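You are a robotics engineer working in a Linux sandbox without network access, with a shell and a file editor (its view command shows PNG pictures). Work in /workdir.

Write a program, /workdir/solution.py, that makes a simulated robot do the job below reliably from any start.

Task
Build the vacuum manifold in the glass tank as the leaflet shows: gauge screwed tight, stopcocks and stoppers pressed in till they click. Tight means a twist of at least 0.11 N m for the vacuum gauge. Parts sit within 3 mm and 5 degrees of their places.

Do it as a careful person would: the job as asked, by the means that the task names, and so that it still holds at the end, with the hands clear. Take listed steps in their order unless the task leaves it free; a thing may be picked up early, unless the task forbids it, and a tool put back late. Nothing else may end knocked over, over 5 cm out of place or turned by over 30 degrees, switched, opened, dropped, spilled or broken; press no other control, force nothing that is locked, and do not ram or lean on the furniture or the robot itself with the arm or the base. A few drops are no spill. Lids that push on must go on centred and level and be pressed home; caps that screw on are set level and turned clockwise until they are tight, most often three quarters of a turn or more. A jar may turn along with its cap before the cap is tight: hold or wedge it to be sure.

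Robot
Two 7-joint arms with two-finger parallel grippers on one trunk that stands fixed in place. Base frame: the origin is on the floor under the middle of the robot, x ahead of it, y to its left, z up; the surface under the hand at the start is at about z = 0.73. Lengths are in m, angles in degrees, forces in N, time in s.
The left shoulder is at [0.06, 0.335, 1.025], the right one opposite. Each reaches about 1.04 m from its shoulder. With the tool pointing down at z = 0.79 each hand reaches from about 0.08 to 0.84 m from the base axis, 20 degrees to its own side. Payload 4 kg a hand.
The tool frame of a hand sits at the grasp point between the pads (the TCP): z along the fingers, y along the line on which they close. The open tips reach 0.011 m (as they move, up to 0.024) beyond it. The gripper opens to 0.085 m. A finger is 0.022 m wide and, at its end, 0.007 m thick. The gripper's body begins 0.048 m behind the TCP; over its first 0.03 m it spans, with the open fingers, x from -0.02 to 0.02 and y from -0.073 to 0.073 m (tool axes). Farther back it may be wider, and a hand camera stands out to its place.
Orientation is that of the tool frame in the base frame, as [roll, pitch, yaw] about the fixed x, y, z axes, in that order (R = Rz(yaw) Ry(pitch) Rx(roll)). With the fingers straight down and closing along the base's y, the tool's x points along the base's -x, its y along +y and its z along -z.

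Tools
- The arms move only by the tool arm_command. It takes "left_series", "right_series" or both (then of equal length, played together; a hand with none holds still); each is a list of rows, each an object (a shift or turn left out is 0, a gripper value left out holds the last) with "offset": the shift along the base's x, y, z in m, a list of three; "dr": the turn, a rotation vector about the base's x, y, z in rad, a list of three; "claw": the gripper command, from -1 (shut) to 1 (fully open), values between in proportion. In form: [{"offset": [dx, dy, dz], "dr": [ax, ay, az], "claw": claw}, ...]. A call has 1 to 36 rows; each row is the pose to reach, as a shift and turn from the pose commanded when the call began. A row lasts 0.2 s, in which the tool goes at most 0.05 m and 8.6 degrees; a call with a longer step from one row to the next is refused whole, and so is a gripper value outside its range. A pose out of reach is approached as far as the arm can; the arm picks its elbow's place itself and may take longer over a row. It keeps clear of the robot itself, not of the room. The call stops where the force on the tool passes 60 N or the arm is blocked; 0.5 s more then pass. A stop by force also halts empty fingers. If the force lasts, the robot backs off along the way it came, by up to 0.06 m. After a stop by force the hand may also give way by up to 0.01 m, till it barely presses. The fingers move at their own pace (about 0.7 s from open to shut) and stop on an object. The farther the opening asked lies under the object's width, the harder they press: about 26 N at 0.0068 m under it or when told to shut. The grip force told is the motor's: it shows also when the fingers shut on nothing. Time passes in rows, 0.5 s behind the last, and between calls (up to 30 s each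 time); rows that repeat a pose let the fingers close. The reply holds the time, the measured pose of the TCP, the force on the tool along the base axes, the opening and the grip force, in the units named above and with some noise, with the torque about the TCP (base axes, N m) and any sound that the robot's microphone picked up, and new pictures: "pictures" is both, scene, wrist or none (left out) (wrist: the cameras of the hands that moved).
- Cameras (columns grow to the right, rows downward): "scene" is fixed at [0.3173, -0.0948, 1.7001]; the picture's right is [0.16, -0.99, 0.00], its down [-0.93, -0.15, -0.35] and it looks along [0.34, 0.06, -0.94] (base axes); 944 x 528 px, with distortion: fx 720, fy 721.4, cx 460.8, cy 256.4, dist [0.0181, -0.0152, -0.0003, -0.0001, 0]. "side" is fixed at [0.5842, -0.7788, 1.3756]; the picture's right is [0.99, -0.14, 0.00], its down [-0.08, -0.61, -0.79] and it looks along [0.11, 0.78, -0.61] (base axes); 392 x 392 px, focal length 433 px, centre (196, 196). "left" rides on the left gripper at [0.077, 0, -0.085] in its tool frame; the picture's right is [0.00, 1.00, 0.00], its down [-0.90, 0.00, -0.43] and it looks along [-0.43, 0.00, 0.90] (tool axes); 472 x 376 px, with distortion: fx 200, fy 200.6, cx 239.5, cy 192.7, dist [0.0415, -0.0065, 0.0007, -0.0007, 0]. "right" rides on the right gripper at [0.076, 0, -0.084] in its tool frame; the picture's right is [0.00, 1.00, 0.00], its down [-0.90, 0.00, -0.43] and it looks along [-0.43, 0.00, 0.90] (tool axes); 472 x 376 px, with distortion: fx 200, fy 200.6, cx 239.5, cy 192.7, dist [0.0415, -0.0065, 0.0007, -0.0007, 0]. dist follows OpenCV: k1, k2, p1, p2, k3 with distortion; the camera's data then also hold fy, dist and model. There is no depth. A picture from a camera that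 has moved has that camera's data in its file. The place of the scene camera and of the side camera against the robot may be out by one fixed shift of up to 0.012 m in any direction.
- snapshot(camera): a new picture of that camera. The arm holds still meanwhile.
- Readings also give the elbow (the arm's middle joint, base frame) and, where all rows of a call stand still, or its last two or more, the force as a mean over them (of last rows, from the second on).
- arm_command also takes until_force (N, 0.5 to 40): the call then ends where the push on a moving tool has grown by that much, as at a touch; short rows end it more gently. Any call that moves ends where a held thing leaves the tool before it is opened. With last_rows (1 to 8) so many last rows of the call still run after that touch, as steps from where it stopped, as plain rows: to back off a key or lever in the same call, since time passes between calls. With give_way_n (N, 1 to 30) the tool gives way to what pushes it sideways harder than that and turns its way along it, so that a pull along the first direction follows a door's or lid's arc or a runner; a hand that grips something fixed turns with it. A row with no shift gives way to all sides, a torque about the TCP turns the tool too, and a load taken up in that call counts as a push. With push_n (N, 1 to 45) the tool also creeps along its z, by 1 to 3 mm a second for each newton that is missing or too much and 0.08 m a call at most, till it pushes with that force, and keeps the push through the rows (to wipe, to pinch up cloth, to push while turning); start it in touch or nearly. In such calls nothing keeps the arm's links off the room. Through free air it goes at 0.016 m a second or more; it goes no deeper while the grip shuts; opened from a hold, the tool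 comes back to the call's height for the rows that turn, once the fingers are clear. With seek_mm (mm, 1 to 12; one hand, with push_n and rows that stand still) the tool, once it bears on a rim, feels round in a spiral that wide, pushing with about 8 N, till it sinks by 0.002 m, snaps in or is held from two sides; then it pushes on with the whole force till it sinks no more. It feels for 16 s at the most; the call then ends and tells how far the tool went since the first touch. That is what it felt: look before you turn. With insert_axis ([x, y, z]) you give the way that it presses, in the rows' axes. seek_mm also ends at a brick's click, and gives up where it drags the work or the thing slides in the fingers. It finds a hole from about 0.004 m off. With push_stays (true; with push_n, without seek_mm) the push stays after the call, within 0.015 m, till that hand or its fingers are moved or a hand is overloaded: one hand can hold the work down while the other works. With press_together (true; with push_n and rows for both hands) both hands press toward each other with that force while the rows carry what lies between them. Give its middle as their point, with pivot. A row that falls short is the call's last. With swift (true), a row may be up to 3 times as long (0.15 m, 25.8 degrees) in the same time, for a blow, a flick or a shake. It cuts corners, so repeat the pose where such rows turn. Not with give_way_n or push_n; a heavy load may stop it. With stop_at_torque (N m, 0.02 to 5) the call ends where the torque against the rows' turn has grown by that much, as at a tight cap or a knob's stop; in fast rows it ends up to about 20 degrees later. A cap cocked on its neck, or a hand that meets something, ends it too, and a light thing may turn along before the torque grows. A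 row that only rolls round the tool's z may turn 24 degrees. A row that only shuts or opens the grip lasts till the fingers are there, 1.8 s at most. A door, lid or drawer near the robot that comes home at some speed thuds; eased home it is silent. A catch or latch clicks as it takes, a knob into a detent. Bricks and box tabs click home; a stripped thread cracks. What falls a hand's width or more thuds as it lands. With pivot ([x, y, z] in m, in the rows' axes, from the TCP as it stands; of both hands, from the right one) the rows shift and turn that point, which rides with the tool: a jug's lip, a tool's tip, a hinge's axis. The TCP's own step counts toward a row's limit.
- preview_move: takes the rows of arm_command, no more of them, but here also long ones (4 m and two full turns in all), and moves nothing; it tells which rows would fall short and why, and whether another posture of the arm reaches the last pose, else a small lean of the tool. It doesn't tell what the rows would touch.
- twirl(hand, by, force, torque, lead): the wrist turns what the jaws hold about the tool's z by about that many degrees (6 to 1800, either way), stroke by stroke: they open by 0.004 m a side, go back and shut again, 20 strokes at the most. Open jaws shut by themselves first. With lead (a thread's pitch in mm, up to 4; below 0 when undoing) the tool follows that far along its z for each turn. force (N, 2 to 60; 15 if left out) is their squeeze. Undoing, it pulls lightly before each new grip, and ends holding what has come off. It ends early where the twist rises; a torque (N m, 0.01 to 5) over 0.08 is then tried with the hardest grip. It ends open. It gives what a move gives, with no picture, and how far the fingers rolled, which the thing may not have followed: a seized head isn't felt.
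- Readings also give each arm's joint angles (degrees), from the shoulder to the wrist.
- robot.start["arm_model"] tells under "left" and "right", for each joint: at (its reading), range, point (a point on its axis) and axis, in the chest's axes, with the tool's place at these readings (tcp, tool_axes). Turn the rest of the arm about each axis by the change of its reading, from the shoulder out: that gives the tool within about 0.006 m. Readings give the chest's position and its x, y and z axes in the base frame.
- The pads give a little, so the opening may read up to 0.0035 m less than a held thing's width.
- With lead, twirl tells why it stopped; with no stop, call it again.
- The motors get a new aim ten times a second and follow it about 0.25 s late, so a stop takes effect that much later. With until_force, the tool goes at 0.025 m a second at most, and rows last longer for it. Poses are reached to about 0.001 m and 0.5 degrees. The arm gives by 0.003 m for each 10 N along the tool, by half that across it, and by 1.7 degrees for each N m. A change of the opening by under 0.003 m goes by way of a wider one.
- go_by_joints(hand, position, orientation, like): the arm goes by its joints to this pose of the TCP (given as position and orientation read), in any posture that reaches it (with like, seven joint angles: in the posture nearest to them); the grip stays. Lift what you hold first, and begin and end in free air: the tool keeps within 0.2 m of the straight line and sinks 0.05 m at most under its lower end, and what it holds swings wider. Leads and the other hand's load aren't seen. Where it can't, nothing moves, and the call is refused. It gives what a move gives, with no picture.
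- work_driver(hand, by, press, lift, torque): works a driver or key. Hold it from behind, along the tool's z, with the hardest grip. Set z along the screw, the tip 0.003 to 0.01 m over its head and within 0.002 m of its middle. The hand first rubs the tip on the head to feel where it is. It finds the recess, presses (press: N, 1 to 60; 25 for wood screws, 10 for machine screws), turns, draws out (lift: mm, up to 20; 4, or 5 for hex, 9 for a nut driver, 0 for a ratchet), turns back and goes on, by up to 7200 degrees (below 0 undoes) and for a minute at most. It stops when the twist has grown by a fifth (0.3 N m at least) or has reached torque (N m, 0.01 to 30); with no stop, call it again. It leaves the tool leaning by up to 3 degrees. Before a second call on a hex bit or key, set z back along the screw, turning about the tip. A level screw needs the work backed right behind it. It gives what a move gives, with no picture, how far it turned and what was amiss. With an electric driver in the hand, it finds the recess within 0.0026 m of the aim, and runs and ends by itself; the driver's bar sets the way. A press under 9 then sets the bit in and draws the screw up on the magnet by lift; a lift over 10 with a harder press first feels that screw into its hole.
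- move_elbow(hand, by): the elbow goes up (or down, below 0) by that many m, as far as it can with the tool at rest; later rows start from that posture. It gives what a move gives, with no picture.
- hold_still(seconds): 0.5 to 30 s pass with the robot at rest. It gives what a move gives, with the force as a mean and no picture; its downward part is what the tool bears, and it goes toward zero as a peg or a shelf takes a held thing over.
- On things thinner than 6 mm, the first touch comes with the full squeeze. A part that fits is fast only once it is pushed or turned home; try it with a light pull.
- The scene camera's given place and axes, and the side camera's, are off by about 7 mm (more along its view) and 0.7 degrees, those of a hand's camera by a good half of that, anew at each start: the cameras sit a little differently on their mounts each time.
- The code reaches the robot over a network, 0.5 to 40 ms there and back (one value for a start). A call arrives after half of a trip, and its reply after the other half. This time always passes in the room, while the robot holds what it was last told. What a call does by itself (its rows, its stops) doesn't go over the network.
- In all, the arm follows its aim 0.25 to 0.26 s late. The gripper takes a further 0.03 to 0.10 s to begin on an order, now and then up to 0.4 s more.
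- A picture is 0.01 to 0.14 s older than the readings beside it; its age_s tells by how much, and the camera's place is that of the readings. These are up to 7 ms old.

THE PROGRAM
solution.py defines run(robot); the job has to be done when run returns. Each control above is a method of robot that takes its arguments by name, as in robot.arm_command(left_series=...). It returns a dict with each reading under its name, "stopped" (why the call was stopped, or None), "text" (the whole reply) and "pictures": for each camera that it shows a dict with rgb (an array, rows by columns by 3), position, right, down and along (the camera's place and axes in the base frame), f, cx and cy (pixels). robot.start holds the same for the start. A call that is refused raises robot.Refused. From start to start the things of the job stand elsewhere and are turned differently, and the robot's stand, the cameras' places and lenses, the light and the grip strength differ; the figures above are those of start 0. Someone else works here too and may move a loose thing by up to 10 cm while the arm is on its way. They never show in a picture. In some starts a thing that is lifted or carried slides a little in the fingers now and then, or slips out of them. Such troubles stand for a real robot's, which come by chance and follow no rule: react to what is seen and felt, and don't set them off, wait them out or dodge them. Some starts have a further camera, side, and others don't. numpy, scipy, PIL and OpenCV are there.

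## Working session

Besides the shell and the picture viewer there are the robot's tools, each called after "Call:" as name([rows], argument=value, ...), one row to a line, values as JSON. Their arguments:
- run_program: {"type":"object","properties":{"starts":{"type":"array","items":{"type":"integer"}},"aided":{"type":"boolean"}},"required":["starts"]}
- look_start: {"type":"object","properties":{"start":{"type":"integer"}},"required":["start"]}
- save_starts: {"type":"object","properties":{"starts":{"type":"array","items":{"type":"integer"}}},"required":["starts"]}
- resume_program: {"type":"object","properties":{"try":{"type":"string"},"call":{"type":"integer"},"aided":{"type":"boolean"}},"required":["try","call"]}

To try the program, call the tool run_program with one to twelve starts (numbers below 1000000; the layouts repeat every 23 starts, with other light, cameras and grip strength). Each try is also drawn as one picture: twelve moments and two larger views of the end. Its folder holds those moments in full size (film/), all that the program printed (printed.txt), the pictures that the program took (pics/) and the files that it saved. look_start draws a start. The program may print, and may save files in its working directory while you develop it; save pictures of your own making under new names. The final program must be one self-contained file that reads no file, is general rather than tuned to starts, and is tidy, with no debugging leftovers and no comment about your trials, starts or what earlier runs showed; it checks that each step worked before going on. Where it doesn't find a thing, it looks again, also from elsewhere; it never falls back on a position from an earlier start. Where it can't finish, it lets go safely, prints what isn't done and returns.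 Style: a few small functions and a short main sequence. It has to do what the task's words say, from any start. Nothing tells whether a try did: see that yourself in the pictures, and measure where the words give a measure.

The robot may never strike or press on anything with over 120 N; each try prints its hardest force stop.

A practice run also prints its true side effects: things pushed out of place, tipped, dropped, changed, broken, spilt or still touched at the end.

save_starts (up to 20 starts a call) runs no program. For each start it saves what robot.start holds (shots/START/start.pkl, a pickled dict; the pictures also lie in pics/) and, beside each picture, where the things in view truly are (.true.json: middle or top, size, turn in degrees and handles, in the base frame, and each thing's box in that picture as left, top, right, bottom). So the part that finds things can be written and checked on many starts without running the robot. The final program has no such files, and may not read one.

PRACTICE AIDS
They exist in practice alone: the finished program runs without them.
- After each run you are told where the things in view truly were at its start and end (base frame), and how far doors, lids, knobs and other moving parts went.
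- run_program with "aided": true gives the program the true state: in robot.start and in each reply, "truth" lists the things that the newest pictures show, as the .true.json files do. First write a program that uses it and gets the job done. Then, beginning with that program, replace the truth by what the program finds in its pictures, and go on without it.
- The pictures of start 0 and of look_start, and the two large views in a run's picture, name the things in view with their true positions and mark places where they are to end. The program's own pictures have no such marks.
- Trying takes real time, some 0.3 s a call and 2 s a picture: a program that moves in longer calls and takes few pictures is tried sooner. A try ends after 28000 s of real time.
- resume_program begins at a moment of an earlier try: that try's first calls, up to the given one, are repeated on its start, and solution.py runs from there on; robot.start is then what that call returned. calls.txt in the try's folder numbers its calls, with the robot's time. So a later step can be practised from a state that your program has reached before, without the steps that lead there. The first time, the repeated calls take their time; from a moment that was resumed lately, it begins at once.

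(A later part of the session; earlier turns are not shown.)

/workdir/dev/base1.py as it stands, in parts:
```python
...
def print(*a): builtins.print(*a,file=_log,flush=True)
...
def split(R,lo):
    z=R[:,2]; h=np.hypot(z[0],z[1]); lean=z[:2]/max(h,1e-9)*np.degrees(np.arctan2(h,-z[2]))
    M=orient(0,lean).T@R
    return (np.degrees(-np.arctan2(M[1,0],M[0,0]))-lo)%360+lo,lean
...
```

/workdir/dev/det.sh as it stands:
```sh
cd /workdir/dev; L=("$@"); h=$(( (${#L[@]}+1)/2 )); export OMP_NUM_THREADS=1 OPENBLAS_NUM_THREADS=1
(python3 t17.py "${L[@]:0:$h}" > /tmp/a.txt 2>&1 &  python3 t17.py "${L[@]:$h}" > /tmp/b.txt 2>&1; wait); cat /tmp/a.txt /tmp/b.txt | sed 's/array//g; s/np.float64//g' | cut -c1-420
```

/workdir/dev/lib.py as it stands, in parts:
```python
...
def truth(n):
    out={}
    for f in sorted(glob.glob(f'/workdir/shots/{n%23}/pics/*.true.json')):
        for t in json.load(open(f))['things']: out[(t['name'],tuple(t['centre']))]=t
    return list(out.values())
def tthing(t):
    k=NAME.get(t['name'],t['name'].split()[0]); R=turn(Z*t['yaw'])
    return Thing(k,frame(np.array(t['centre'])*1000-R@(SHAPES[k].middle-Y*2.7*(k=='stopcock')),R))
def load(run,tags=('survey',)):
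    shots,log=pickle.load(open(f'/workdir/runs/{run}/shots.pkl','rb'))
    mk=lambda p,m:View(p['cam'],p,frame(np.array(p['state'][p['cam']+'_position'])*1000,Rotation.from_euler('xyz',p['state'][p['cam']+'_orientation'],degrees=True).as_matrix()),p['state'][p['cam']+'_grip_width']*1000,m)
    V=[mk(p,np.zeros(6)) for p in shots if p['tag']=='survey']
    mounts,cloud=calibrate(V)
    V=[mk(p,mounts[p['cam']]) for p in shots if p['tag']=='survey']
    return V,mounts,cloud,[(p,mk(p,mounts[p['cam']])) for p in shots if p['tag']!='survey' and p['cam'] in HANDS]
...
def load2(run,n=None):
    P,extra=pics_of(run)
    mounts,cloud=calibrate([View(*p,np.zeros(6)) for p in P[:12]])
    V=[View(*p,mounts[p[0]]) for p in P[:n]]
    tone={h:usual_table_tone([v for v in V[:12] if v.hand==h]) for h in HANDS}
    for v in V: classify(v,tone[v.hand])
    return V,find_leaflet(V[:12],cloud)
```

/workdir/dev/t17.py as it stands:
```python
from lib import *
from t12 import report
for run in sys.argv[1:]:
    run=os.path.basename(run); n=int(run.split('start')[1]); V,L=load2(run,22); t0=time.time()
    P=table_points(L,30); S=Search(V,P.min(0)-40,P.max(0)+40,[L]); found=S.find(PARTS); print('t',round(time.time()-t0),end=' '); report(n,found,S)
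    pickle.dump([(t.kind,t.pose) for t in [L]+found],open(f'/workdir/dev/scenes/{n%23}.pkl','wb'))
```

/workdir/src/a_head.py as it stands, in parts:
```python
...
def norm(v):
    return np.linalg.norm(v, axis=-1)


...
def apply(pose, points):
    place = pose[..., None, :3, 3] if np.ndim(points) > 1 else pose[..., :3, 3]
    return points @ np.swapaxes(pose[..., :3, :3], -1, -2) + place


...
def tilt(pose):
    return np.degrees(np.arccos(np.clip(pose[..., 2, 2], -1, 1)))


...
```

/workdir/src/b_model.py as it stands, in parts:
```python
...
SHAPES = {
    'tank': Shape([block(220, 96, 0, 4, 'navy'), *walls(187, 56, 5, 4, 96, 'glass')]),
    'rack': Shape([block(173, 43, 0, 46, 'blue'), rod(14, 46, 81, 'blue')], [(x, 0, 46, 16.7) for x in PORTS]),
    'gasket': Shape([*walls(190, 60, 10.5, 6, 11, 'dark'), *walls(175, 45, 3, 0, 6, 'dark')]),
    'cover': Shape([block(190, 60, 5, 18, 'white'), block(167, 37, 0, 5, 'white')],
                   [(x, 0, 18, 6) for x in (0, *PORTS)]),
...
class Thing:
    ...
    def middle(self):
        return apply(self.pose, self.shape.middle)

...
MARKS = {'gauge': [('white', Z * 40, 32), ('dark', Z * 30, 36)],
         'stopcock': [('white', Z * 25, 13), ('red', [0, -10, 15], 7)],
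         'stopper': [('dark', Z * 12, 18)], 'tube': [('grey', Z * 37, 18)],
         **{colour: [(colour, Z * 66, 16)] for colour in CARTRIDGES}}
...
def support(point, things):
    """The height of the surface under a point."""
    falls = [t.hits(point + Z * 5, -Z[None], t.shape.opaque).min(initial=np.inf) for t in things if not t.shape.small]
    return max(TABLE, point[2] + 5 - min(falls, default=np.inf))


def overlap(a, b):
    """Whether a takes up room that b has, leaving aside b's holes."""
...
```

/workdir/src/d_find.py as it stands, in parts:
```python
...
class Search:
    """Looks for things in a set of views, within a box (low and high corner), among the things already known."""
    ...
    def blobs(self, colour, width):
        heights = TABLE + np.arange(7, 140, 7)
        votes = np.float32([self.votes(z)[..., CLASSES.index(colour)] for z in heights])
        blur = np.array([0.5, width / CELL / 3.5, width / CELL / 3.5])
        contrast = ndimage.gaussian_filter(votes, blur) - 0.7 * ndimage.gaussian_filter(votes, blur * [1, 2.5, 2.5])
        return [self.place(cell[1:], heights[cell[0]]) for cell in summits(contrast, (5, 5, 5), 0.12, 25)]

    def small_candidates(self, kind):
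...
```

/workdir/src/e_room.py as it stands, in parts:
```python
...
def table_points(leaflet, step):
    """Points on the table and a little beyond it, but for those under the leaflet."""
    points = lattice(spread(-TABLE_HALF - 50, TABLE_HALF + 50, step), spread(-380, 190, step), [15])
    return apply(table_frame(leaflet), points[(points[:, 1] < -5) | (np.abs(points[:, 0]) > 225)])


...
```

Call:
run_program(starts=[10,11,12,13,14,15,16,17,18,19,22])

```text
start 10: the program ran to its end; ended at 85 s after 55 calls; force stops 0; side effects: none; picture: runs/021_start10/film.png
truly, at the start (base frame, m): manifold tank middle [0.621, 0.089, 0.778], turned 87.0 degrees; collecting rack middle [0.519, 0.336, 0.77], turned -167.0 degrees; tank gasket middle [0.522, 0.073, 0.735], turned -91.0 degrees; manifold cover middle [0.52, -0.145, 0.739], turned -90.0 degrees; collecting tube middle [0.657, 0.367, 0.771], turned -93.0 degrees; orange cartridge middle [0.5, 0.244, 0.765], turned 98.0 degrees; collecting tube middle [0.656, 0.331, 0.771], turned -93.0 degrees; green cartridge middle [0.752, 0.067, 0.765], turned -131.0 degrees; collecting tube middle [0.654, 0.295, 0.771], turned -93.0 degrees; purple cartridge middle [0.734, 0.185, 0.765], turned -158.0 degrees; collecting tube middle [0.652, 0.259, 0.771], turned -93.0 degrees; yellow cartridge middle [0.817, 0.34, 0.765], turned -101.0 degrees; vacuum gauge middle [0.721, 0.128, 0.75], turned -133.0 degrees; stopcock middle [0.452, -0.02, 0.746], turned -161.0 degrees; cartridge stopper middle [0.453, -0.116, 0.739], turned -110.0 degrees; stopcock middle [0.583, -0.097, 0.746], turned 157.0 degrees
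truly, at the end (base frame, m): manifold tank middle [0.621, 0.089, 0.778], turned 87.0 degrees; collecting rack middle [0.519, 0.336, 0.77], turned -167.0 degrees; tank gasket middle [0.522, 0.073, 0.735], turned -91.0 degrees; manifold cover middle [0.52, -0.145, 0.739], turned -90.0 degrees; collecting tube middle [0.657, 0.367, 0.771], turned -93.0 degrees; orange cartridge middle [0.5, 0.244, 0.765], turned 98.0 degrees; collecting tube middle [0.656, 0.331, 0.771], turned -93.0 degrees; green cartridge middle [0.752, 0.067, 0.765], turned -131.0 degrees; collecting tube middle [0.654, 0.295, 0.771], turned -93.0 degrees; purple cartridge middle [0.734, 0.185, 0.765], turned -158.0 degrees; collecting tube middle [0.652, 0.259, 0.771], turned -93.0 degrees; yellow cartridge middle [0.817, 0.34, 0.765], turned -101.0 degrees; vacuum gauge middle [0.721, 0.128, 0.75], turned -133.0 degrees; stopcock middle [0.452, -0.02, 0.746], turned -161.0 degrees; cartridge stopper middle [0.453, -0.116, 0.739], turned -110.0 degrees; stopcock middle [0.583, -0.097, 0.746], turned 157.0 degrees
views 20 real 93

start 11: the program ran to its end; ended at 79 s after 55 calls; force stops 0; side effects: none; picture: runs/021_start11/film.png
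truly, at the start (base frame, m): manifold tank middle [0.655, 0.027, 0.778], turned -90.0 degrees; collecting rack middle [0.498, 0.255, 0.77], turned 70.0 degrees; tank gasket middle [0.52, 0.027, 0.735], turned -90.0 degrees; manifold cover middle [0.506, -0.186, 0.739], turned -90.0 degrees; collecting tube middle [0.64, 0.322, 0.771], turned -88.0 degrees; orange cartridge middle [0.762, 0.303, 0.765], turned -59.0 degrees; collecting tube middle [0.641, 0.286, 0.771], turned -88.0 degrees; green cartridge middle [0.604, 0.166, 0.765], turned -79.0 degrees; collecting tube middle [0.642, 0.25, 0.771], turned -88.0 degrees; purple cartridge middle [0.75, 0.026, 0.765], turned 18.0 degrees; collecting tube middle [0.643, 0.214, 0.771], turned -88.0 degrees; yellow cartridge middle [0.58, 0.108, 0.765], turned 53.0 degrees; vacuum gauge middle [0.75, -0.058, 0.75], turned -75.0 degrees; stopcock middle [0.438, -0.08, 0.746], turned -52.0 degrees; cartridge stopper middle [0.755, 0.102, 0.739], turned -151.0 degrees; stopcock middle [0.571, -0.21, 0.746], turned -27.0 degrees
truly, at the end (base frame, m): manifold tank middle [0.655, 0.027, 0.778], turned -90.0 degrees; collecting rack middle [0.498, 0.255, 0.77], turned 70.0 degrees; tank gasket middle [0.52, 0.027, 0.735], turned -90.0 degrees; manifold cover middle [0.506, -0.186, 0.739], turned -90.0 degrees; collecting tube middle [0.64, 0.322, 0.771], turned -88.0 degrees; orange cartridge middle [0.762, 0.303, 0.765], turned -59.0 degrees; collecting tube middle [0.641, 0.286, 0.771], turned -88.0 degrees; green cartridge middle [0.604, 0.166, 0.765], turned -79.0 degrees; collecting tube middle [0.642, 0.25, 0.771], turned -88.0 degrees; purple cartridge middle [0.75, 0.026, 0.765], turned 18.0 degrees;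 collecting tube middle [0.643, 0.214, 0.771], turned -88.0 degrees; yellow cartridge middle [0.58, 0.108, 0.765], turned 53.0 degrees; vacuum gauge middle [0.75, -0.058, 0.75], turned -75.0 degrees; stopcock middle [0.438, -0.08, 0.746], turned -52.0 degrees; cartridge stopper middle [0.755, 0.102, 0.739], turned -151.0 degrees; stopcock middle [0.571, -0.21, 0.746], turned -27.0 degrees
views 20 real 79

start 12: the program ran to its end; ended at 81 s after 55 calls; force stops 0; side effects: none; picture: runs/021_start12/film.png
truly, at the start (base frame, m): manifold tank middle [0.633, 0.034, 0.778], turned 85.0 degrees; collecting rack middle [0.522, 0.273, 0.77], turned 91.0 degrees; tank gasket middle [0.52, 0.027, 0.735], turned -90.0 degrees; manifold cover middle [0.524, -0.256, 0.739], turned -59.0 degrees; collecting tube middle [0.652, 0.306, 0.771], turned -90.0 degrees; orange cartridge middle [0.588, 0.233, 0.765], turned 91.0 degrees; collecting tube middle [0.652, 0.27, 0.771], turned -90.0 degrees; green cartridge middle [0.835, 0.284, 0.765], turned 32.0 degrees; collecting tube middle [0.652, 0.234, 0.771], turned -90.0 degrees; purple cartridge middle [0.454, 0.278, 0.765], turned -41.0 degrees; collecting tube middle [0.652, 0.198, 0.771], turned -90.0 degrees; yellow cartridge middle [0.738, 0.148, 0.765], turned 12.0 degrees; vacuum gauge middle [0.841, -0.235, 0.75], turned -1.0 degrees; stopcock middle [0.728, -0.086, 0.746], turned -135.0 degrees; cartridge stopper middle [0.454, -0.043, 0.739], turned 119.0 degrees; stopcock middle [0.461, 0.027, 0.746], turned -167.0 degrees
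truly, at the end (base frame, m): manifold tank middle [0.633, 0.034, 0.778], turned 85.0 degrees; collecting rack middle [0.522, 0.273, 0.77], turned 91.0 degrees; tank gasket middle [0.52, 0.027, 0.735], turned -90.0 degrees; manifold cover middle [0.524, -0.256, 0.739], turned -59.0 degrees; collecting tube middle [0.652, 0.306, 0.771], turned -90.0 degrees; orange cartridge middle [0.588, 0.233, 0.765], turned 91.0 degrees; collecting tube middle [0.652, 0.27, 0.771], turned -90.0 degrees; green cartridge middle [0.835, 0.284, 0.765], turned 32.0 degrees; collecting tube middle [0.652, 0.234, 0.771], turned -90.0 degrees; purple cartridge middle [0.454, 0.278, 0.765], turned -41.0 degrees; collecting tube middle [0.652, 0.198, 0.771], turned -90.0 degrees; yellow cartridge middle [0.738, 0.148, 0.765], turned 12.0 degrees; vacuum gauge middle [0.841, -0.235, 0.75], turned -1.0 degrees; stopcock middle [0.728, -0.086, 0.746], turned -135.0 degrees; cartridge stopper middle [0.454, -0.043, 0.739], turned 119.0 degrees; stopcock middle [0.461, 0.027, 0.746], turned -167.0 degrees
views 20 real 90

start 13: the program ran to its end; ended at 81 s after 57 calls; force stops 0; side effects: none; picture: runs/021_start13/film.png
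truly, at the start (base frame, m): manifold tank middle [0.63, 0.008, 0.778], turned -94.0 degrees; collecting rack middle [0.511, 0.249, 0.77], turned -90.0 degrees; tank gasket middle [0.51, 0.043, 0.735], turned -91.0 degrees; manifold cover middle [0.52, -0.195, 0.739], turned -90.0 degrees; collecting tube middle [0.662, 0.323, 0.771], turned -88.0 degrees; orange cartridge middle [0.76, 0.161, 0.765], turned -25.0 degrees; collecting tube middle [0.663, 0.287, 0.771], turned -88.0 degrees; green cartridge middle [0.58, 0.278, 0.765], turned -155.0 degrees; collecting tube middle [0.665, 0.251, 0.771], turned -88.0 degrees; purple cartridge middle [0.459, 0.211, 0.765], turned 115.0 degrees; collecting tube middle [0.666, 0.216, 0.771], turned -88.0 degrees; yellow cartridge middle [0.619, 0.16, 0.765], turned 26.0 degrees; vacuum gauge middle [0.749, 0.032, 0.75], turned -24.0 degrees; stopcock middle [0.826, -0.272, 0.746], turned 20.0 degrees; cartridge stopper middle [0.437, 0.057, 0.739], turned 68.0 degrees; stopcock middle [0.728, -0.031, 0.746], turned -155.0 degrees
truly, at the end (base frame, m): manifold tank middle [0.63, 0.008, 0.778], turned -94.0 degrees; collecting rack middle [0.511, 0.249, 0.77], turned -90.0 degrees; tank gasket middle [0.51, 0.043, 0.735], turned -91.0 degrees; manifold cover middle [0.52, -0.195, 0.739], turned -90.0 degrees; collecting tube middle [0.662, 0.323, 0.771], turned -88.0 degrees; orange cartridge middle [0.76, 0.161, 0.765], turned -25.0 degrees; collecting tube middle [0.663, 0.287, 0.771], turned -88.0 degrees; green cartridge middle [0.58, 0.278, 0.765], turned -155.0 degrees; collecting tube middle [0.665, 0.251, 0.771], turned -88.0 degrees; purple cartridge middle [0.459, 0.211, 0.765], turned 115.0 degrees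; collecting tube middle [0.666, 0.216, 0.771], turned -88.0 degrees; yellow cartridge middle [0.619, 0.16, 0.765], turned 26.0 degrees; vacuum gauge middle [0.749, 0.032, 0.75], turned -24.0 degrees; stopcock middle [0.826, -0.272, 0.746], turned 20.0 degrees; cartridge stopper middle [0.437, 0.057, 0.739], turned 68.0 degrees; stopcock middle [0.728, -0.031, 0.746], turned -155.0 degrees
views 20 real 89

start 14: the program ran to its end; ended at 87 s after 59 calls; force stops 0; side effects: none; picture: runs/021_start14/film.png
truly, at the start (base frame, m): manifold tank middle [0.656, -0.022, 0.778], turned -90.0 degrees; collecting rack middle [0.488, 0.203, 0.77], turned -86.0 degrees; tank gasket middle [0.52, -0.023, 0.735], turned -90.0 degrees; manifold cover middle [0.543, -0.305, 0.739], turned -114.0 degrees; collecting tube middle [0.668, 0.239, 0.771], turned -91.0 degrees; orange cartridge middle [0.604, 0.136, 0.765], turned 143.0 degrees; collecting tube middle [0.667, 0.203, 0.771], turned -91.0 degrees; green cartridge middle [0.561, 0.127, 0.765], turned -36.0 degrees; collecting tube middle [0.666, 0.167, 0.771], turned -91.0 degrees; purple cartridge middle [0.752, 0.006, 0.765], turned 99.0 degrees; collecting tube middle [0.665, 0.131, 0.771], turned -91.0 degrees; yellow cartridge middle [0.576, 0.031, 0.765], turned -145.0 degrees; vacuum gauge middle [0.803, -0.318, 0.75], turned -107.0 degrees; stopcock middle [0.78, -0.265, 0.746], turned 28.0 degrees; cartridge stopper middle [0.46, -0.133, 0.739], turned 64.0 degrees; stopcock middle [0.765, -0.214, 0.736], turned 66.0 degrees
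truly, at the end (base frame, m): manifold tank middle [0.656, -0.022, 0.778], turned -90.0 degrees; collecting rack middle [0.488, 0.203, 0.77], turned -86.0 degrees; tank gasket middle [0.52, -0.023, 0.735], turned -90.0 degrees; manifold cover middle [0.543, -0.305, 0.739], turned -114.0 degrees; collecting tube middle [0.668, 0.239, 0.771], turned -91.0 degrees; orange cartridge middle [0.604, 0.136, 0.765], turned 143.0 degrees; collecting tube middle [0.667, 0.203, 0.771], turned -91.0 degrees; green cartridge middle [0.561, 0.127, 0.765], turned -36.0 degrees; collecting tube middle [0.666, 0.167, 0.771], turned -91.0 degrees; purple cartridge middle [0.752, 0.006, 0.765], turned 99.0 degrees; collecting tube middle [0.665, 0.131, 0.771], turned -91.0 degrees; yellow cartridge middle [0.576, 0.031, 0.765], turned -145.0 degrees; vacuum gauge middle [0.803, -0.318, 0.75], turned -107.0 degrees; stopcock middle [0.78, -0.265, 0.746], turned 28.0 degrees; cartridge stopper middle [0.46, -0.133, 0.739], turned 64.0 degrees; stopcock middle [0.765, -0.214, 0.736], turned 66.0 degrees
views 21 real 97

start 15: the program ran to its end; ended at 85 s after 58 calls; force stops 0; side effects: none; picture: runs/021_start15/film.png
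truly, at the start (base frame, m): manifold tank middle [0.661, 0.074, 0.778], turned -90.0 degrees; collecting rack middle [0.516, 0.37, 0.77], turned 171.0 degrees; tank gasket middle [0.52, 0.077, 0.735], turned -90.0 degrees; manifold cover middle [0.53, -0.176, 0.739], turned -113.0 degrees; collecting tube middle [0.652, 0.356, 0.771], turned -90.0 degrees; orange cartridge middle [0.752, 0.196, 0.765], turned 148.0 degrees; collecting tube middle [0.652, 0.32, 0.771], turned -90.0 degrees; green cartridge middle [0.535, 0.205, 0.765], turned 140.0 degrees; collecting tube middle [0.652, 0.284, 0.771], turned -90.0 degrees; purple cartridge middle [0.569, -0.046, 0.765], turned 95.0 degrees; collecting tube middle [0.652, 0.248, 0.771], turned -90.0 degrees; yellow cartridge middle [0.564, 0.294, 0.765], turned 146.0 degrees; vacuum gauge middle [0.75, -0.076, 0.75], turned -149.0 degrees; stopcock middle [0.653, -0.065, 0.746], turned -67.0 degrees; cartridge stopper middle [0.579, -0.007, 0.739], turned 13.0 degrees; stopcock middle [0.462, 0.095, 0.746], turned -140.0 degrees
truly, at the end (base frame, m): manifold tank middle [0.661, 0.074, 0.778], turned -90.0 degrees; collecting rack middle [0.516, 0.37, 0.77], turned 171.0 degrees; tank gasket middle [0.52, 0.077, 0.735], turned -90.0 degrees; manifold cover middle [0.53, -0.176, 0.739], turned -113.0 degrees; collecting tube middle [0.652, 0.356, 0.771], turned -90.0 degrees; orange cartridge middle [0.752, 0.196, 0.765], turned 148.0 degrees; collecting tube middle [0.652, 0.32, 0.771], turned -90.0 degrees; green cartridge middle [0.535, 0.205, 0.765], turned 140.0 degrees; collecting tube middle [0.652, 0.284, 0.771], turned -90.0 degrees; purple cartridge middle [0.569, -0.046, 0.765], turned 95.0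 degrees; collecting tube middle [0.652, 0.248, 0.771], turned -90.0 degrees; yellow cartridge middle [0.564, 0.294, 0.765], turned 146.0 degrees; vacuum gauge middle [0.75, -0.076, 0.75], turned -149.0 degrees; stopcock middle [0.653, -0.065, 0.746], turned -67.0 degrees; cartridge stopper middle [0.579, -0.007, 0.739], turned 13.0 degrees; stopcock middle [0.462, 0.095, 0.746], turned -140.0 degrees
views 21 real 99

start 16: the program ran to its end; ended at 88 s after 58 calls; force stops 0; side effects: none; picture: runs/021_start16/film.png
truly, at the start (base frame, m): manifold tank middle [0.661, 0.062, 0.778], turned -85.0 degrees; collecting rack middle [0.524, 0.287, 0.77], turned 81.0 degrees; tank gasket middle [0.538, 0.076, 0.735], turned -82.0 degrees; manifold cover middle [0.504, -0.154, 0.739], turned -95.0 degrees; collecting tube middle [0.637, 0.337, 0.771], turned -95.0 degrees; orange cartridge middle [0.757, 0.11, 0.765], turned 37.0 degrees; collecting tube middle [0.634, 0.301, 0.771], turned -95.0 degrees; green cartridge middle [0.763, 0.356, 0.765], turned 127.0 degrees; collecting tube middle [0.631, 0.265, 0.771], turned -95.0 degrees; purple cartridge middle [0.457, 0.328, 0.765], turned -98.0 degrees; collecting tube middle [0.628, 0.229, 0.771], turned -95.0 degrees; yellow cartridge middle [0.455, 0.145, 0.765], turned -75.0 degrees; vacuum gauge middle [0.855, -0.196, 0.75], turned 177.0 degrees; stopcock middle [0.584, -0.141, 0.746], turned 138.0 degrees; cartridge stopper middle [0.46, 0.019, 0.739], turned -93.0 degrees; stopcock middle [0.46, -0.019, 0.746], turned -63.0 degrees
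truly, at the end (base frame, m): manifold tank middle [0.661, 0.062, 0.778], turned -85.0 degrees; collecting rack middle [0.524, 0.287, 0.77], turned 81.0 degrees; tank gasket middle [0.538, 0.076, 0.735], turned -82.0 degrees; manifold cover middle [0.504, -0.154, 0.739], turned -95.0 degrees; collecting tube middle [0.637, 0.337, 0.771], turned -95.0 degrees; orange cartridge middle [0.757, 0.11, 0.765], turned 37.0 degrees; collecting tube middle [0.634, 0.301, 0.771], turned -95.0 degrees; green cartridge middle [0.763, 0.356, 0.765], turned 127.0 degrees; collecting tube middle [0.631, 0.265, 0.771], turned -95.0 degrees; purple cartridge middle [0.457, 0.328, 0.765], turned -98.0 degrees; collecting tube middle [0.628, 0.229, 0.771], turned -95.0 degrees; yellow cartridge middle [0.455, 0.145, 0.765], turned -75.0 degrees; vacuum gauge middle [0.855, -0.196, 0.75], turned 177.0 degrees; stopcock middle [0.584, -0.141, 0.746], turned 138.0 degrees; cartridge stopper middle [0.46, 0.019, 0.739], turned -93.0 degrees; stopcock middle [0.46, -0.019, 0.746], turned -63.0 degrees
views 20 real 100

start 17: the program ran to its end; ended at 84 s after 59 calls; force stops 0; side effects: none; picture: runs/021_start17/film.png
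truly, at the start (base frame, m): manifold tank middle [0.657, 0.04, 0.778], turned -94.0 degrees; collecting rack middle [0.553, 0.236, 0.77], turned -90.0 degrees; tank gasket middle [0.52, 0.027, 0.735], turned -90.0 degrees; manifold cover middle [0.524, -0.226, 0.739], turned 132.0 degrees; collecting tube middle [0.652, 0.306, 0.771], turned -90.0 degrees; orange cartridge middle [0.626, 0.349, 0.765], turned 104.0 degrees; collecting tube middle [0.652, 0.27, 0.771], turned -90.0 degrees; green cartridge middle [0.754, 0.277, 0.765], turned -97.0 degrees; collecting tube middle [0.652, 0.234, 0.771], turned -90.0 degrees; purple cartridge middle [0.844, 0.291, 0.765], turned 49.0 degrees; collecting tube middle [0.652, 0.198, 0.771], turned -90.0 degrees; yellow cartridge middle [0.497, 0.247, 0.765], turned 122.0 degrees; vacuum gauge middle [0.786, -0.233, 0.75], turned 107.0 degrees; stopcock middle [0.589, -0.106, 0.746], turned 67.0 degrees; cartridge stopper middle [0.564, 0.007, 0.739], turned -34.0 degrees; stopcock middle [0.761, -0.145, 0.746], turned 140.0 degrees
truly, at the end (base frame, m): manifold tank middle [0.657, 0.04, 0.778], turned -94.0 degrees; collecting rack middle [0.553, 0.236, 0.77], turned -90.0 degrees; tank gasket middle [0.52, 0.027, 0.735], turned -90.0 degrees; manifold cover middle [0.524, -0.226, 0.739], turned 132.0 degrees; collecting tube middle [0.652, 0.306, 0.771], turned -90.0 degrees; orange cartridge middle [0.626, 0.349, 0.765], turned 104.0 degrees; collecting tube middle [0.652, 0.27, 0.771], turned -90.0 degrees; green cartridge middle [0.754, 0.277, 0.765], turned -97.0 degrees; collecting tube middle [0.652, 0.234, 0.771], turned -90.0 degrees; purple cartridge middle [0.844, 0.291, 0.765], turned 49.0 degrees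; collecting tube middle [0.652, 0.198, 0.771], turned -90.0 degrees; yellow cartridge middle [0.497, 0.247, 0.765], turned 122.0 degrees; vacuum gauge middle [0.786, -0.233, 0.75], turned 107.0 degrees; stopcock middle [0.589, -0.106, 0.746], turned 67.0 degrees; cartridge stopper middle [0.564, 0.007, 0.739], turned -34.0 degrees; stopcock middle [0.761, -0.145, 0.746], turned 140.0 degrees
views 21 real 93

start 18: the program ran to its end; ended at 79 s after 59 calls; force stops 0; side effects: none; picture: runs/021_start18/film.png
truly, at the start (base frame, m): manifold tank middle [0.667, 0.011, 0.778], turned -90.0 degrees; collecting rack middle [0.519, 0.235, 0.77], turned -106.0 degrees; tank gasket middle [0.511, 0.035, 0.735], turned -90.0 degrees; manifold cover middle [0.495, -0.238, 0.739], turned -110.0 degrees; collecting tube middle [0.644, 0.27, 0.771], turned -71.0 degrees; orange cartridge middle [0.723, 0.361, 0.765], turned 91.0 degrees; collecting tube middle [0.655, 0.236, 0.771], turned -71.0 degrees; green cartridge middle [0.434, 0.215, 0.765], turned -116.0 degrees; collecting tube middle [0.667, 0.202, 0.771], turned -71.0 degrees; purple cartridge middle [0.84, 0.329, 0.765], turned -73.0 degrees; collecting tube middle [0.679, 0.168, 0.771], turned -71.0 degrees; yellow cartridge middle [0.547, 0.353, 0.765], turned 107.0 degrees; vacuum gauge middle [0.736, -0.285, 0.75], turned 3.0 degrees; stopcock middle [0.487, -0.103, 0.746], turned -62.0 degrees; cartridge stopper middle [0.598, -0.239, 0.739], turned 178.0 degrees; stopcock middle [0.451, -0.013, 0.746], turned -99.0 degrees
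truly, at the end (base frame, m): manifold tank middle [0.667, 0.011, 0.778], turned -90.0 degrees; collecting rack middle [0.519, 0.235, 0.77], turned -106.0 degrees; tank gasket middle [0.511, 0.035, 0.735], turned -90.0 degrees; manifold cover middle [0.495, -0.238, 0.739], turned -110.0 degrees; collecting tube middle [0.644, 0.27, 0.771], turned -71.0 degrees; orange cartridge middle [0.723, 0.361, 0.765], turned 91.0 degrees; collecting tube middle [0.655, 0.236, 0.771], turned -71.0 degrees; green cartridge middle [0.434, 0.215, 0.765], turned -116.0 degrees; collecting tube middle [0.667, 0.202, 0.771], turned -71.0 degrees; purple cartridge middle [0.84, 0.329, 0.765], turned -73.0 degrees; collecting tube middle [0.679, 0.168, 0.771], turned -71.0 degrees; yellow cartridge middle [0.547, 0.353, 0.765], turned 107.0 degrees; vacuum gauge middle [0.736, -0.285, 0.75], turned 3.0 degrees; stopcock middle [0.487, -0.103, 0.746], turned -62.0 degrees; cartridge stopper middle [0.598, -0.239, 0.739], turned 178.0 degrees; stopcock middle [0.451, -0.013, 0.746], turned -99.0 degrees
views 21 real 87

start 19: the program ran to its end; ended at 78 s after 56 calls; force stops 0; side effects: none; picture: runs/021_start19/film.png
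truly, at the start (base frame, m): manifold tank middle [0.655, 0.027, 0.778], turned -90.0 degrees; collecting rack middle [0.508, 0.235, 0.77], turned -176.0 degrees; tank gasket middle [0.546, 0.034, 0.735], turned -86.0 degrees; manifold cover middle [0.516, -0.194, 0.739], turned -89.0 degrees; collecting tube middle [0.652, 0.306, 0.771], turned -90.0 degrees; orange cartridge middle [0.828, 0.281, 0.765], turned 22.0 degrees; collecting tube middle [0.652, 0.27, 0.771], turned -90.0 degrees; green cartridge middle [0.776, 0.33, 0.765], turned 91.0 degrees; collecting tube middle [0.652, 0.234, 0.771], turned -90.0 degrees; purple cartridge middle [0.741, 0.132, 0.739], turned -167.0 degrees; collecting tube middle [0.652, 0.198, 0.771], turned -90.0 degrees; yellow cartridge middle [0.751, 0.076, 0.765], turned -98.0 degrees; vacuum gauge middle [0.557, -0.01, 0.75], turned -102.0 degrees; stopcock middle [0.731, -0.018, 0.746], turned -80.0 degrees; cartridge stopper middle [0.583, -0.162, 0.739], turned 20.0 degrees; stopcock middle [0.71, 0.118, 0.74], turned -76.0 degrees
truly, at the end (base frame, m): manifold tank middle [0.655, 0.027, 0.778], turned -90.0 degrees; collecting rack middle [0.508, 0.235, 0.77], turned -176.0 degrees; tank gasket middle [0.546, 0.034, 0.735], turned -86.0 degrees; manifold cover middle [0.516, -0.194, 0.739], turned -89.0 degrees; collecting tube middle [0.652, 0.306, 0.771], turned -90.0 degrees; orange cartridge middle [0.828, 0.281, 0.765], turned 22.0 degrees; collecting tube middle [0.652, 0.27, 0.771], turned -90.0 degrees; green cartridge middle [0.776, 0.33, 0.765], turned 91.0 degrees; collecting tube middle [0.652, 0.234, 0.771], turned -90.0 degrees; purple cartridge middle [0.741, 0.132, 0.739], turned -167.0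 degrees; collecting tube middle [0.652, 0.198, 0.771], turned -90.0 degrees; yellow cartridge middle [0.751, 0.076, 0.765], turned -98.0 degrees; vacuum gauge middle [0.557, -0.01, 0.75], turned -102.0 degrees; stopcock middle [0.731, -0.018, 0.746], turned -80.0 degrees; cartridge stopper middle [0.583, -0.162, 0.739], turned 20.0 degrees; stopcock middle [0.71, 0.118, 0.74], turned -76.0 degrees
views 20 real 80

start 22: the program ran to its end; ended at 82 s after 61 calls; force stops 0; side effects: none; picture: runs/021_start22/film.png
truly, at the start (base frame, m): manifold tank middle [0.653, -0.037, 0.778], turned -57.0 degrees; collecting rack middle [0.386, 0.046, 0.77], turned 153.0 degrees; tank gasket middle [0.561, -0.108, 0.735], turned -45.0 degrees; manifold cover middle [0.718, -0.265, 0.739], turned -45.0 degrees; collecting tube middle [0.457, 0.182, 0.771], turned -45.0 degrees; orange cartridge middle [0.488, 0.06, 0.765], turned -77.0 degrees; collecting tube middle [0.482, 0.157, 0.771], turned -45.0 degrees; green cartridge middle [0.545, 0.298, 0.765], turned -145.0 degrees; collecting tube middle [0.508, 0.132, 0.771], turned -45.0 degrees; purple cartridge middle [0.62, 0.179, 0.765], turned 77.0 degrees; collecting tube middle [0.533, 0.106, 0.771], turned -45.0 degrees; yellow cartridge middle [0.432, -0.093, 0.765], turned -107.0 degrees; vacuum gauge middle [0.584, -0.209, 0.75], turned 114.0 degrees; stopcock middle [0.789, -0.007, 0.746], turned -112.0 degrees; cartridge stopper middle [0.733, -0.196, 0.739], turned 30.0 degrees; stopcock middle [0.477, -0.115, 0.746], turned -120.0 degrees
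truly, at the end (base frame, m): manifold tank middle [0.653, -0.037, 0.778], turned -57.0 degrees; collecting rack middle [0.386, 0.046, 0.77], turned 153.0 degrees; tank gasket middle [0.561, -0.108, 0.735], turned -45.0 degrees; manifold cover middle [0.718, -0.265, 0.739], turned -45.0 degrees; collecting tube middle [0.457, 0.182, 0.771], turned -45.0 degrees; orange cartridge middle [0.488, 0.06, 0.765], turned -77.0 degrees; collecting tube middle [0.482, 0.157, 0.771], turned -45.0 degrees; green cartridge middle [0.545, 0.298, 0.765], turned -145.0 degrees; collecting tube middle [0.508, 0.132, 0.771], turned -45.0 degrees; purple cartridge middle [0.62, 0.179, 0.765], turned 77.0 degrees; collecting tube middle [0.533, 0.106, 0.771], turned -45.0 degrees; yellow cartridge middle [0.432, -0.093, 0.765], turned -107.0 degrees; vacuum gauge middle [0.584, -0.209, 0.75], turned 114.0 degrees; stopcock middle [0.789, -0.007, 0.746], turned -112.0 degrees; cartridge stopper middle [0.733, -0.196, 0.739], turned 30.0 degrees; stopcock middle [0.477, -0.115, 0.746], turned -120.0 degrees
views 22 real 88
```

```bash
cd /workdir && dev/det.sh runs/021*
```

```text
bash: dev/det.sh: Permission denied
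```

View /workdir/start0/pics/000_scene.png

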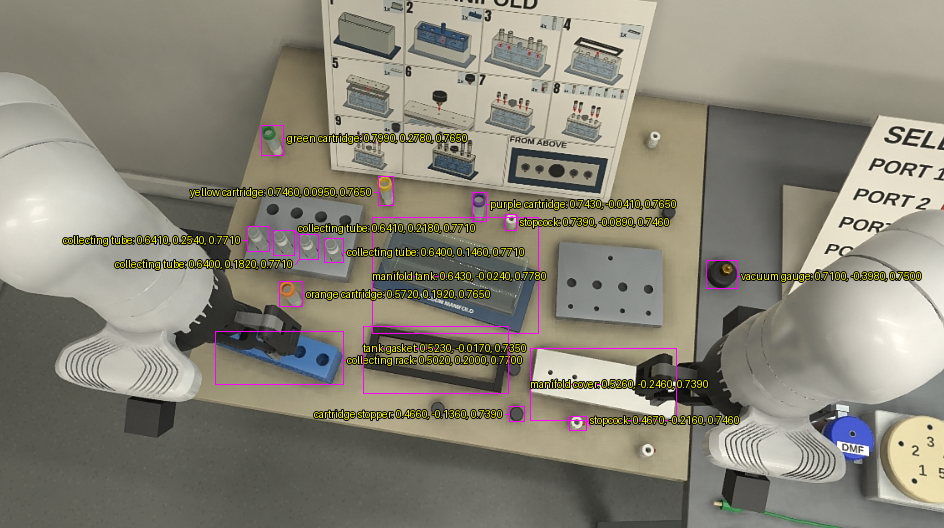

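```bash
cd /workdir && bash dev/det.sh runs/021*
```

```text
t 13 10 missing ['stopcock']
     gaset90 cover87 parnd83 tannk78 racck76 tubnd64 stoer86 stoer84 stoer84 stoer83 stock81 stock80 tubbe77 purle75 tubbe73 tubbe73 orage72 green72 tubbe71 stock70 yelow68 gauge50
     false: stopper58[815. -47. 778.] tube55[847.  31. 833.] stopcock53[869. -11. 860.]
t 13 11 missing []
     racck85 parnd83 gaset81 cover81 tannk81 tubnd57 stoer83 stoer81 stoer78 stock77 stoer76 yelow76 stock74 stock72 stock70 green69 tubbe60 tubbe59 tubbe58 purle56 tubbe53 orage50 gauge47
     false: stopcock56[834. 121. 802.] stopcock53[835. 122. 802.] stopcock53[874.   3. 860.]
t 12 12 missing ['gauge'] ('BAD', 'gauge', ([ 841., -235.,  750.]), 0, None)
     tannk87 gaset86 parnd81 racck72 cover72 tubnd62 stoer82 stock80 stock79 stoer79 orage76 stoer74 stoer72 yelow72 tubbe67 tubbe65 stock65 green64 purle62 tubbe60 tubbe57 stock54
     false: stopcock71[863. -67. 850.] tube67[849.  -8. 833.] tube57[844. -33. 832.]
t 13 13 missing []
     gaset95 tannk91 parnd87 cover87 racck82 tubnd69 stoer87 yelow85 orage84 stock83 stock82 stoer82 stoer78 green77 stoer75 tubbe74 tubbe73 purle73 stock69 stock68 gauge64 tubbe63 tubbe62
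     false: stopcock85[866.  21. 853.] tube63[848.  -4. 836.] tube55[846. 195. 838.]
t 13 14 missing []
     gaset95 tannk89 cover88 racck88 parnd86 tubnd73 stoer89 stoer88 orage87 stock86 green83 tubbe83 stoer81 tubbe80 tubbe79 tubbe75 purle75 stoer74 stock73 yelow72 stock68 stock67/90 gauge57
     false: stopcock83[864. -31. 844.] stopcock76[816.  49. 766.] tube65[844. -60. 838.]
t 13 15 missing ['purple'] ('BAD', 'purple', ([569., -46., 765.]), 0, None)
     gaset89 tannk87 parnd81 cover81 racck80 tubnd68 stoer86 yelow84 stoer82 tubbe82 stoer80 stock75 green75 tubbe73 stoer72 stock72 orage70 tubbe66 tubbe64 stock62 gauge54 stock53
     false: tube68[844.  14. 833.] stopcock66[862.  70. 850.] tube64[844.  14. 833.]
t 14 16 missing ['stopcock']
     tannk90 racck87 gaset86 parnd85 cover82 tubnd73 stoer86 tubbe86 stock85 stoer83 tubbe82 tubbe80 stock76 stock75 stoer74 yelow73 purle70 green70 tubbe69 orage65 stoer65 gauge50
     false: stopper64[876. 126. 858.] stopcock61[843. 103. 800.] tube60[810. 221. 751.]
t 13 17 missing []
     gaset89 tannk86 racck84 cover84 parnd77 tubnd69 orage85 tubbe85 stoer81 stoer79 stoer78 tubbe78 stoer77 yelow75 purle73 green71 tubbe70 stock65 tubbe65 stock58 stock56 stock45/180 gauge44
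     false: stopcock76[868.  20. 854.] stopcock70[864.  20. 854.] tube62[845.  -9. 837.]
t 13 18 missing []
     gaset78 cover75 parnd72 tannk70 racck65 tubnd51 stoer73 stoer71 stoer67 yelow65 stock64 tubbe62 stock58 tubbe56 tubbe55 stoer53/90 green52 purle52 stock49 stock48 tubbe48 gauge46 orage45
     false: tube58[850.  20. 836.] tube50[847. 196. 831.] stopper50[817. -65. 778.]
t 13 19 missing ['stopcock'] ('BAD', 'stopcock', ([710., 118., 740.]), 88, (([732.6 , -16.5 , 746.44]), 0, (0.54)))
     parnd89 tannk86 gaset85 cover85 racck84 tubnd72 yelow87 stoer86 stoer84 stoer83 stock81 orage80 tubbe78 tubbe78 stoer77 tubbe74 stock72 green67 tubbe65 purle64/87 gauge58 stock54
     false: tube62[788. 168. 752.] tube57[790. 195. 760.] tube54[791. 196. 759.]
t 16 22 missing ['orange'] ('BAD', 'orange', ([488.,  60., 765.]), 0, None)
     tannk94 gaset87 parnd86 cover85 racck83 tubnd75 stoer87 stock86 stock85 stock85 stoer84 stoer83 stock83 yelow76 purle75 green75 stoer72 tubbe70 tubbe69 tubbe68 tubbe67 gauge51
     false: tube56[656. 184. 752.] stopcock56[813. 132. 862.] tube54[656. 184. 752.]
```

```bash
cd /workdir/dev && cat > t19.py <<'EOF'
from lib import *
# why is a true thing not found: list blobs near it and candidates near it
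for arg in sys.argv[1:]:
    run,kind=arg.split(':'); n=int(run.split('start')[1]); V,L=load2(run,22)
    known=[L]+[Thing(k,p) for k,p in pickle.load(open(f'scenes/{n%23}.pkl','rb'))[1:] if not SHAPES[k].small]
    P=table_points(L,30); S=Search(V,P.min(0)-40,P.max(0)+40,known)
    for t in truth(n):
        T=tthing(t)
        if T.kind!=kind: continue
        print(n,kind,T.middle.round(),t['tilt'])
        for colour,mark,width in MARKS[kind]:
            B=S.blobs(colour,width); m=apply(T.pose,mark)
            print('   blobs',colour,len(B),[(i,(b-m).round()) for i,b in enumerate(B) if norm((b-m)[:2])<15], 'support',support(m,known))
        for c in S.small_candidates(kind):
            if norm(c.middle-T.middle)<30: print('   cand',(c.middle-T.middle).round(1),round(tilt(c.pose)),round(c.score,2),[k.kind for k in known if overlap(c,k)])
EOF
python3 t19.py 020_start26:purple 020_start44:purple 021_start15:purple 021_start22:orange 021_start12:gauge
```

```text
26 purple [595. 390. 765.] 0
   blobs purple 2 [(0, array([-5., -6.,  4.])), (1, array([ 4.,  3., -3.]))] support 730
   cand [-2.3 -3.1  0.1] 0 0.3 []
   cand [ 1.8  0.9 -0. ] 0 0.4 []
44 purple [510. 261. 765.] 0
   blobs purple 9 [(0, array([ 2., -6., -3.]))] support 730
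   cand [ 0.7 -3.5 -0.2] 0 0.39 []
15 purple [569. -46. 765.] 0
   blobs purple 2 [(0, array([0., 5., 4.]))] support 730
   cand [-0.3  2.4 -0. ] 0 0.31 []
22 orange [488.  60. 765.] 0
   blobs orange 20 [(0, array([ 5.,  2., -3.]))] support 730
   cand [ 2.8  1.4 -0. ] 0 0.26 []
12 gauge [ 841. -235.  750.] 0
   blobs white 25 [(0, array([-1.,  1.,  2.]))] support 730
   blobs dark 25 [(19, array([-1.,  4., -9.]))] support 730
   cand [ 0.5 -0.4 -0.1] 0 0.39 []
   cand [-14.8  14.7  -1.1] 63 0.16 []
   cand [-17.6   9.7  -1.5] 61 0.16 []
   cand [-20.1   5.6  -1.1] 64 0.15 []
   cand [-8.9 17.3 -1. ] 61 0.16 []
   cand [ 0.5 -0.1 -0.1] 0 0.38 []
   cand [-9.6  4.7 -2.7] 71 0.19 []
   cand [-7.8  6.4 -3.4] 69 0.19 []
   cand [-9.4  0.6 -2.7] 68 0.2 []
   cand [-6.2  9.  -4.4] 63 0.2 []
```

```bash
cd /workdir/dev && python3 t18.py gauge ../runs/021_start12 ../runs/021_start17 ../runs/021_start18 ../runs/020_start23 ../runs/021_start10 ../runs/021_start19 ../runs/021_start11 ../runs/021_start22
```

```text
12 gauge [ 842. -235.  750.] edges 0.43 like 0.64 moved [ 0.53 -0.48 -0.07] [-0.   -0.   -0.04] [248, 301, 417, 420, 469, 518]
17 gauge [ 786. -233.  750.] edges 0.47 like 0.70 moved [-0.37 -0.23  0.07] [-0.   -0.01  0.01] [255, 305, 382, 395, 409, 450]
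18 gauge [ 737. -283.  750.] edges 0.44 like 0.77 moved [1.15 2.27 0.21] [0.01 0.01 0.01] [288, 298, 372, 407, 409, 419]
23 gauge [ 710. -398.  750.] edges 0.54 like 0.88 moved [ 0.08 -0.34 -0.31] [0.   0.   0.17] [287, 292, 308, 416, 448, 474]
10 gauge [721. 131. 750.] edges 0.60 like 0.60 moved [0.16 2.78 0.02] [-0.    0.01 -0.01] [325, 328, 337, 357, 373, 373]
19 gauge [556.  -9. 750.] edges 0.58 like 0.88 moved [-0.82  1.    0.1 ] [ 0.   -0.01 -0.02] [253, 254, 293, 293, 306, 313]
11 gauge [752. -58. 750.] edges 0.53 like 0.65 moved [ 1.65 -0.39 -0.03] [0. 0. 0.] [334, 335, 346, 357, 363, 367]
22 gauge [ 584. -210.  750.] edges 0.56 like 0.64 moved [-0.15 -1.08  0.07] [-0.01 -0.01 -0.02] [285, 300, 322, 336, 339, 356]
```

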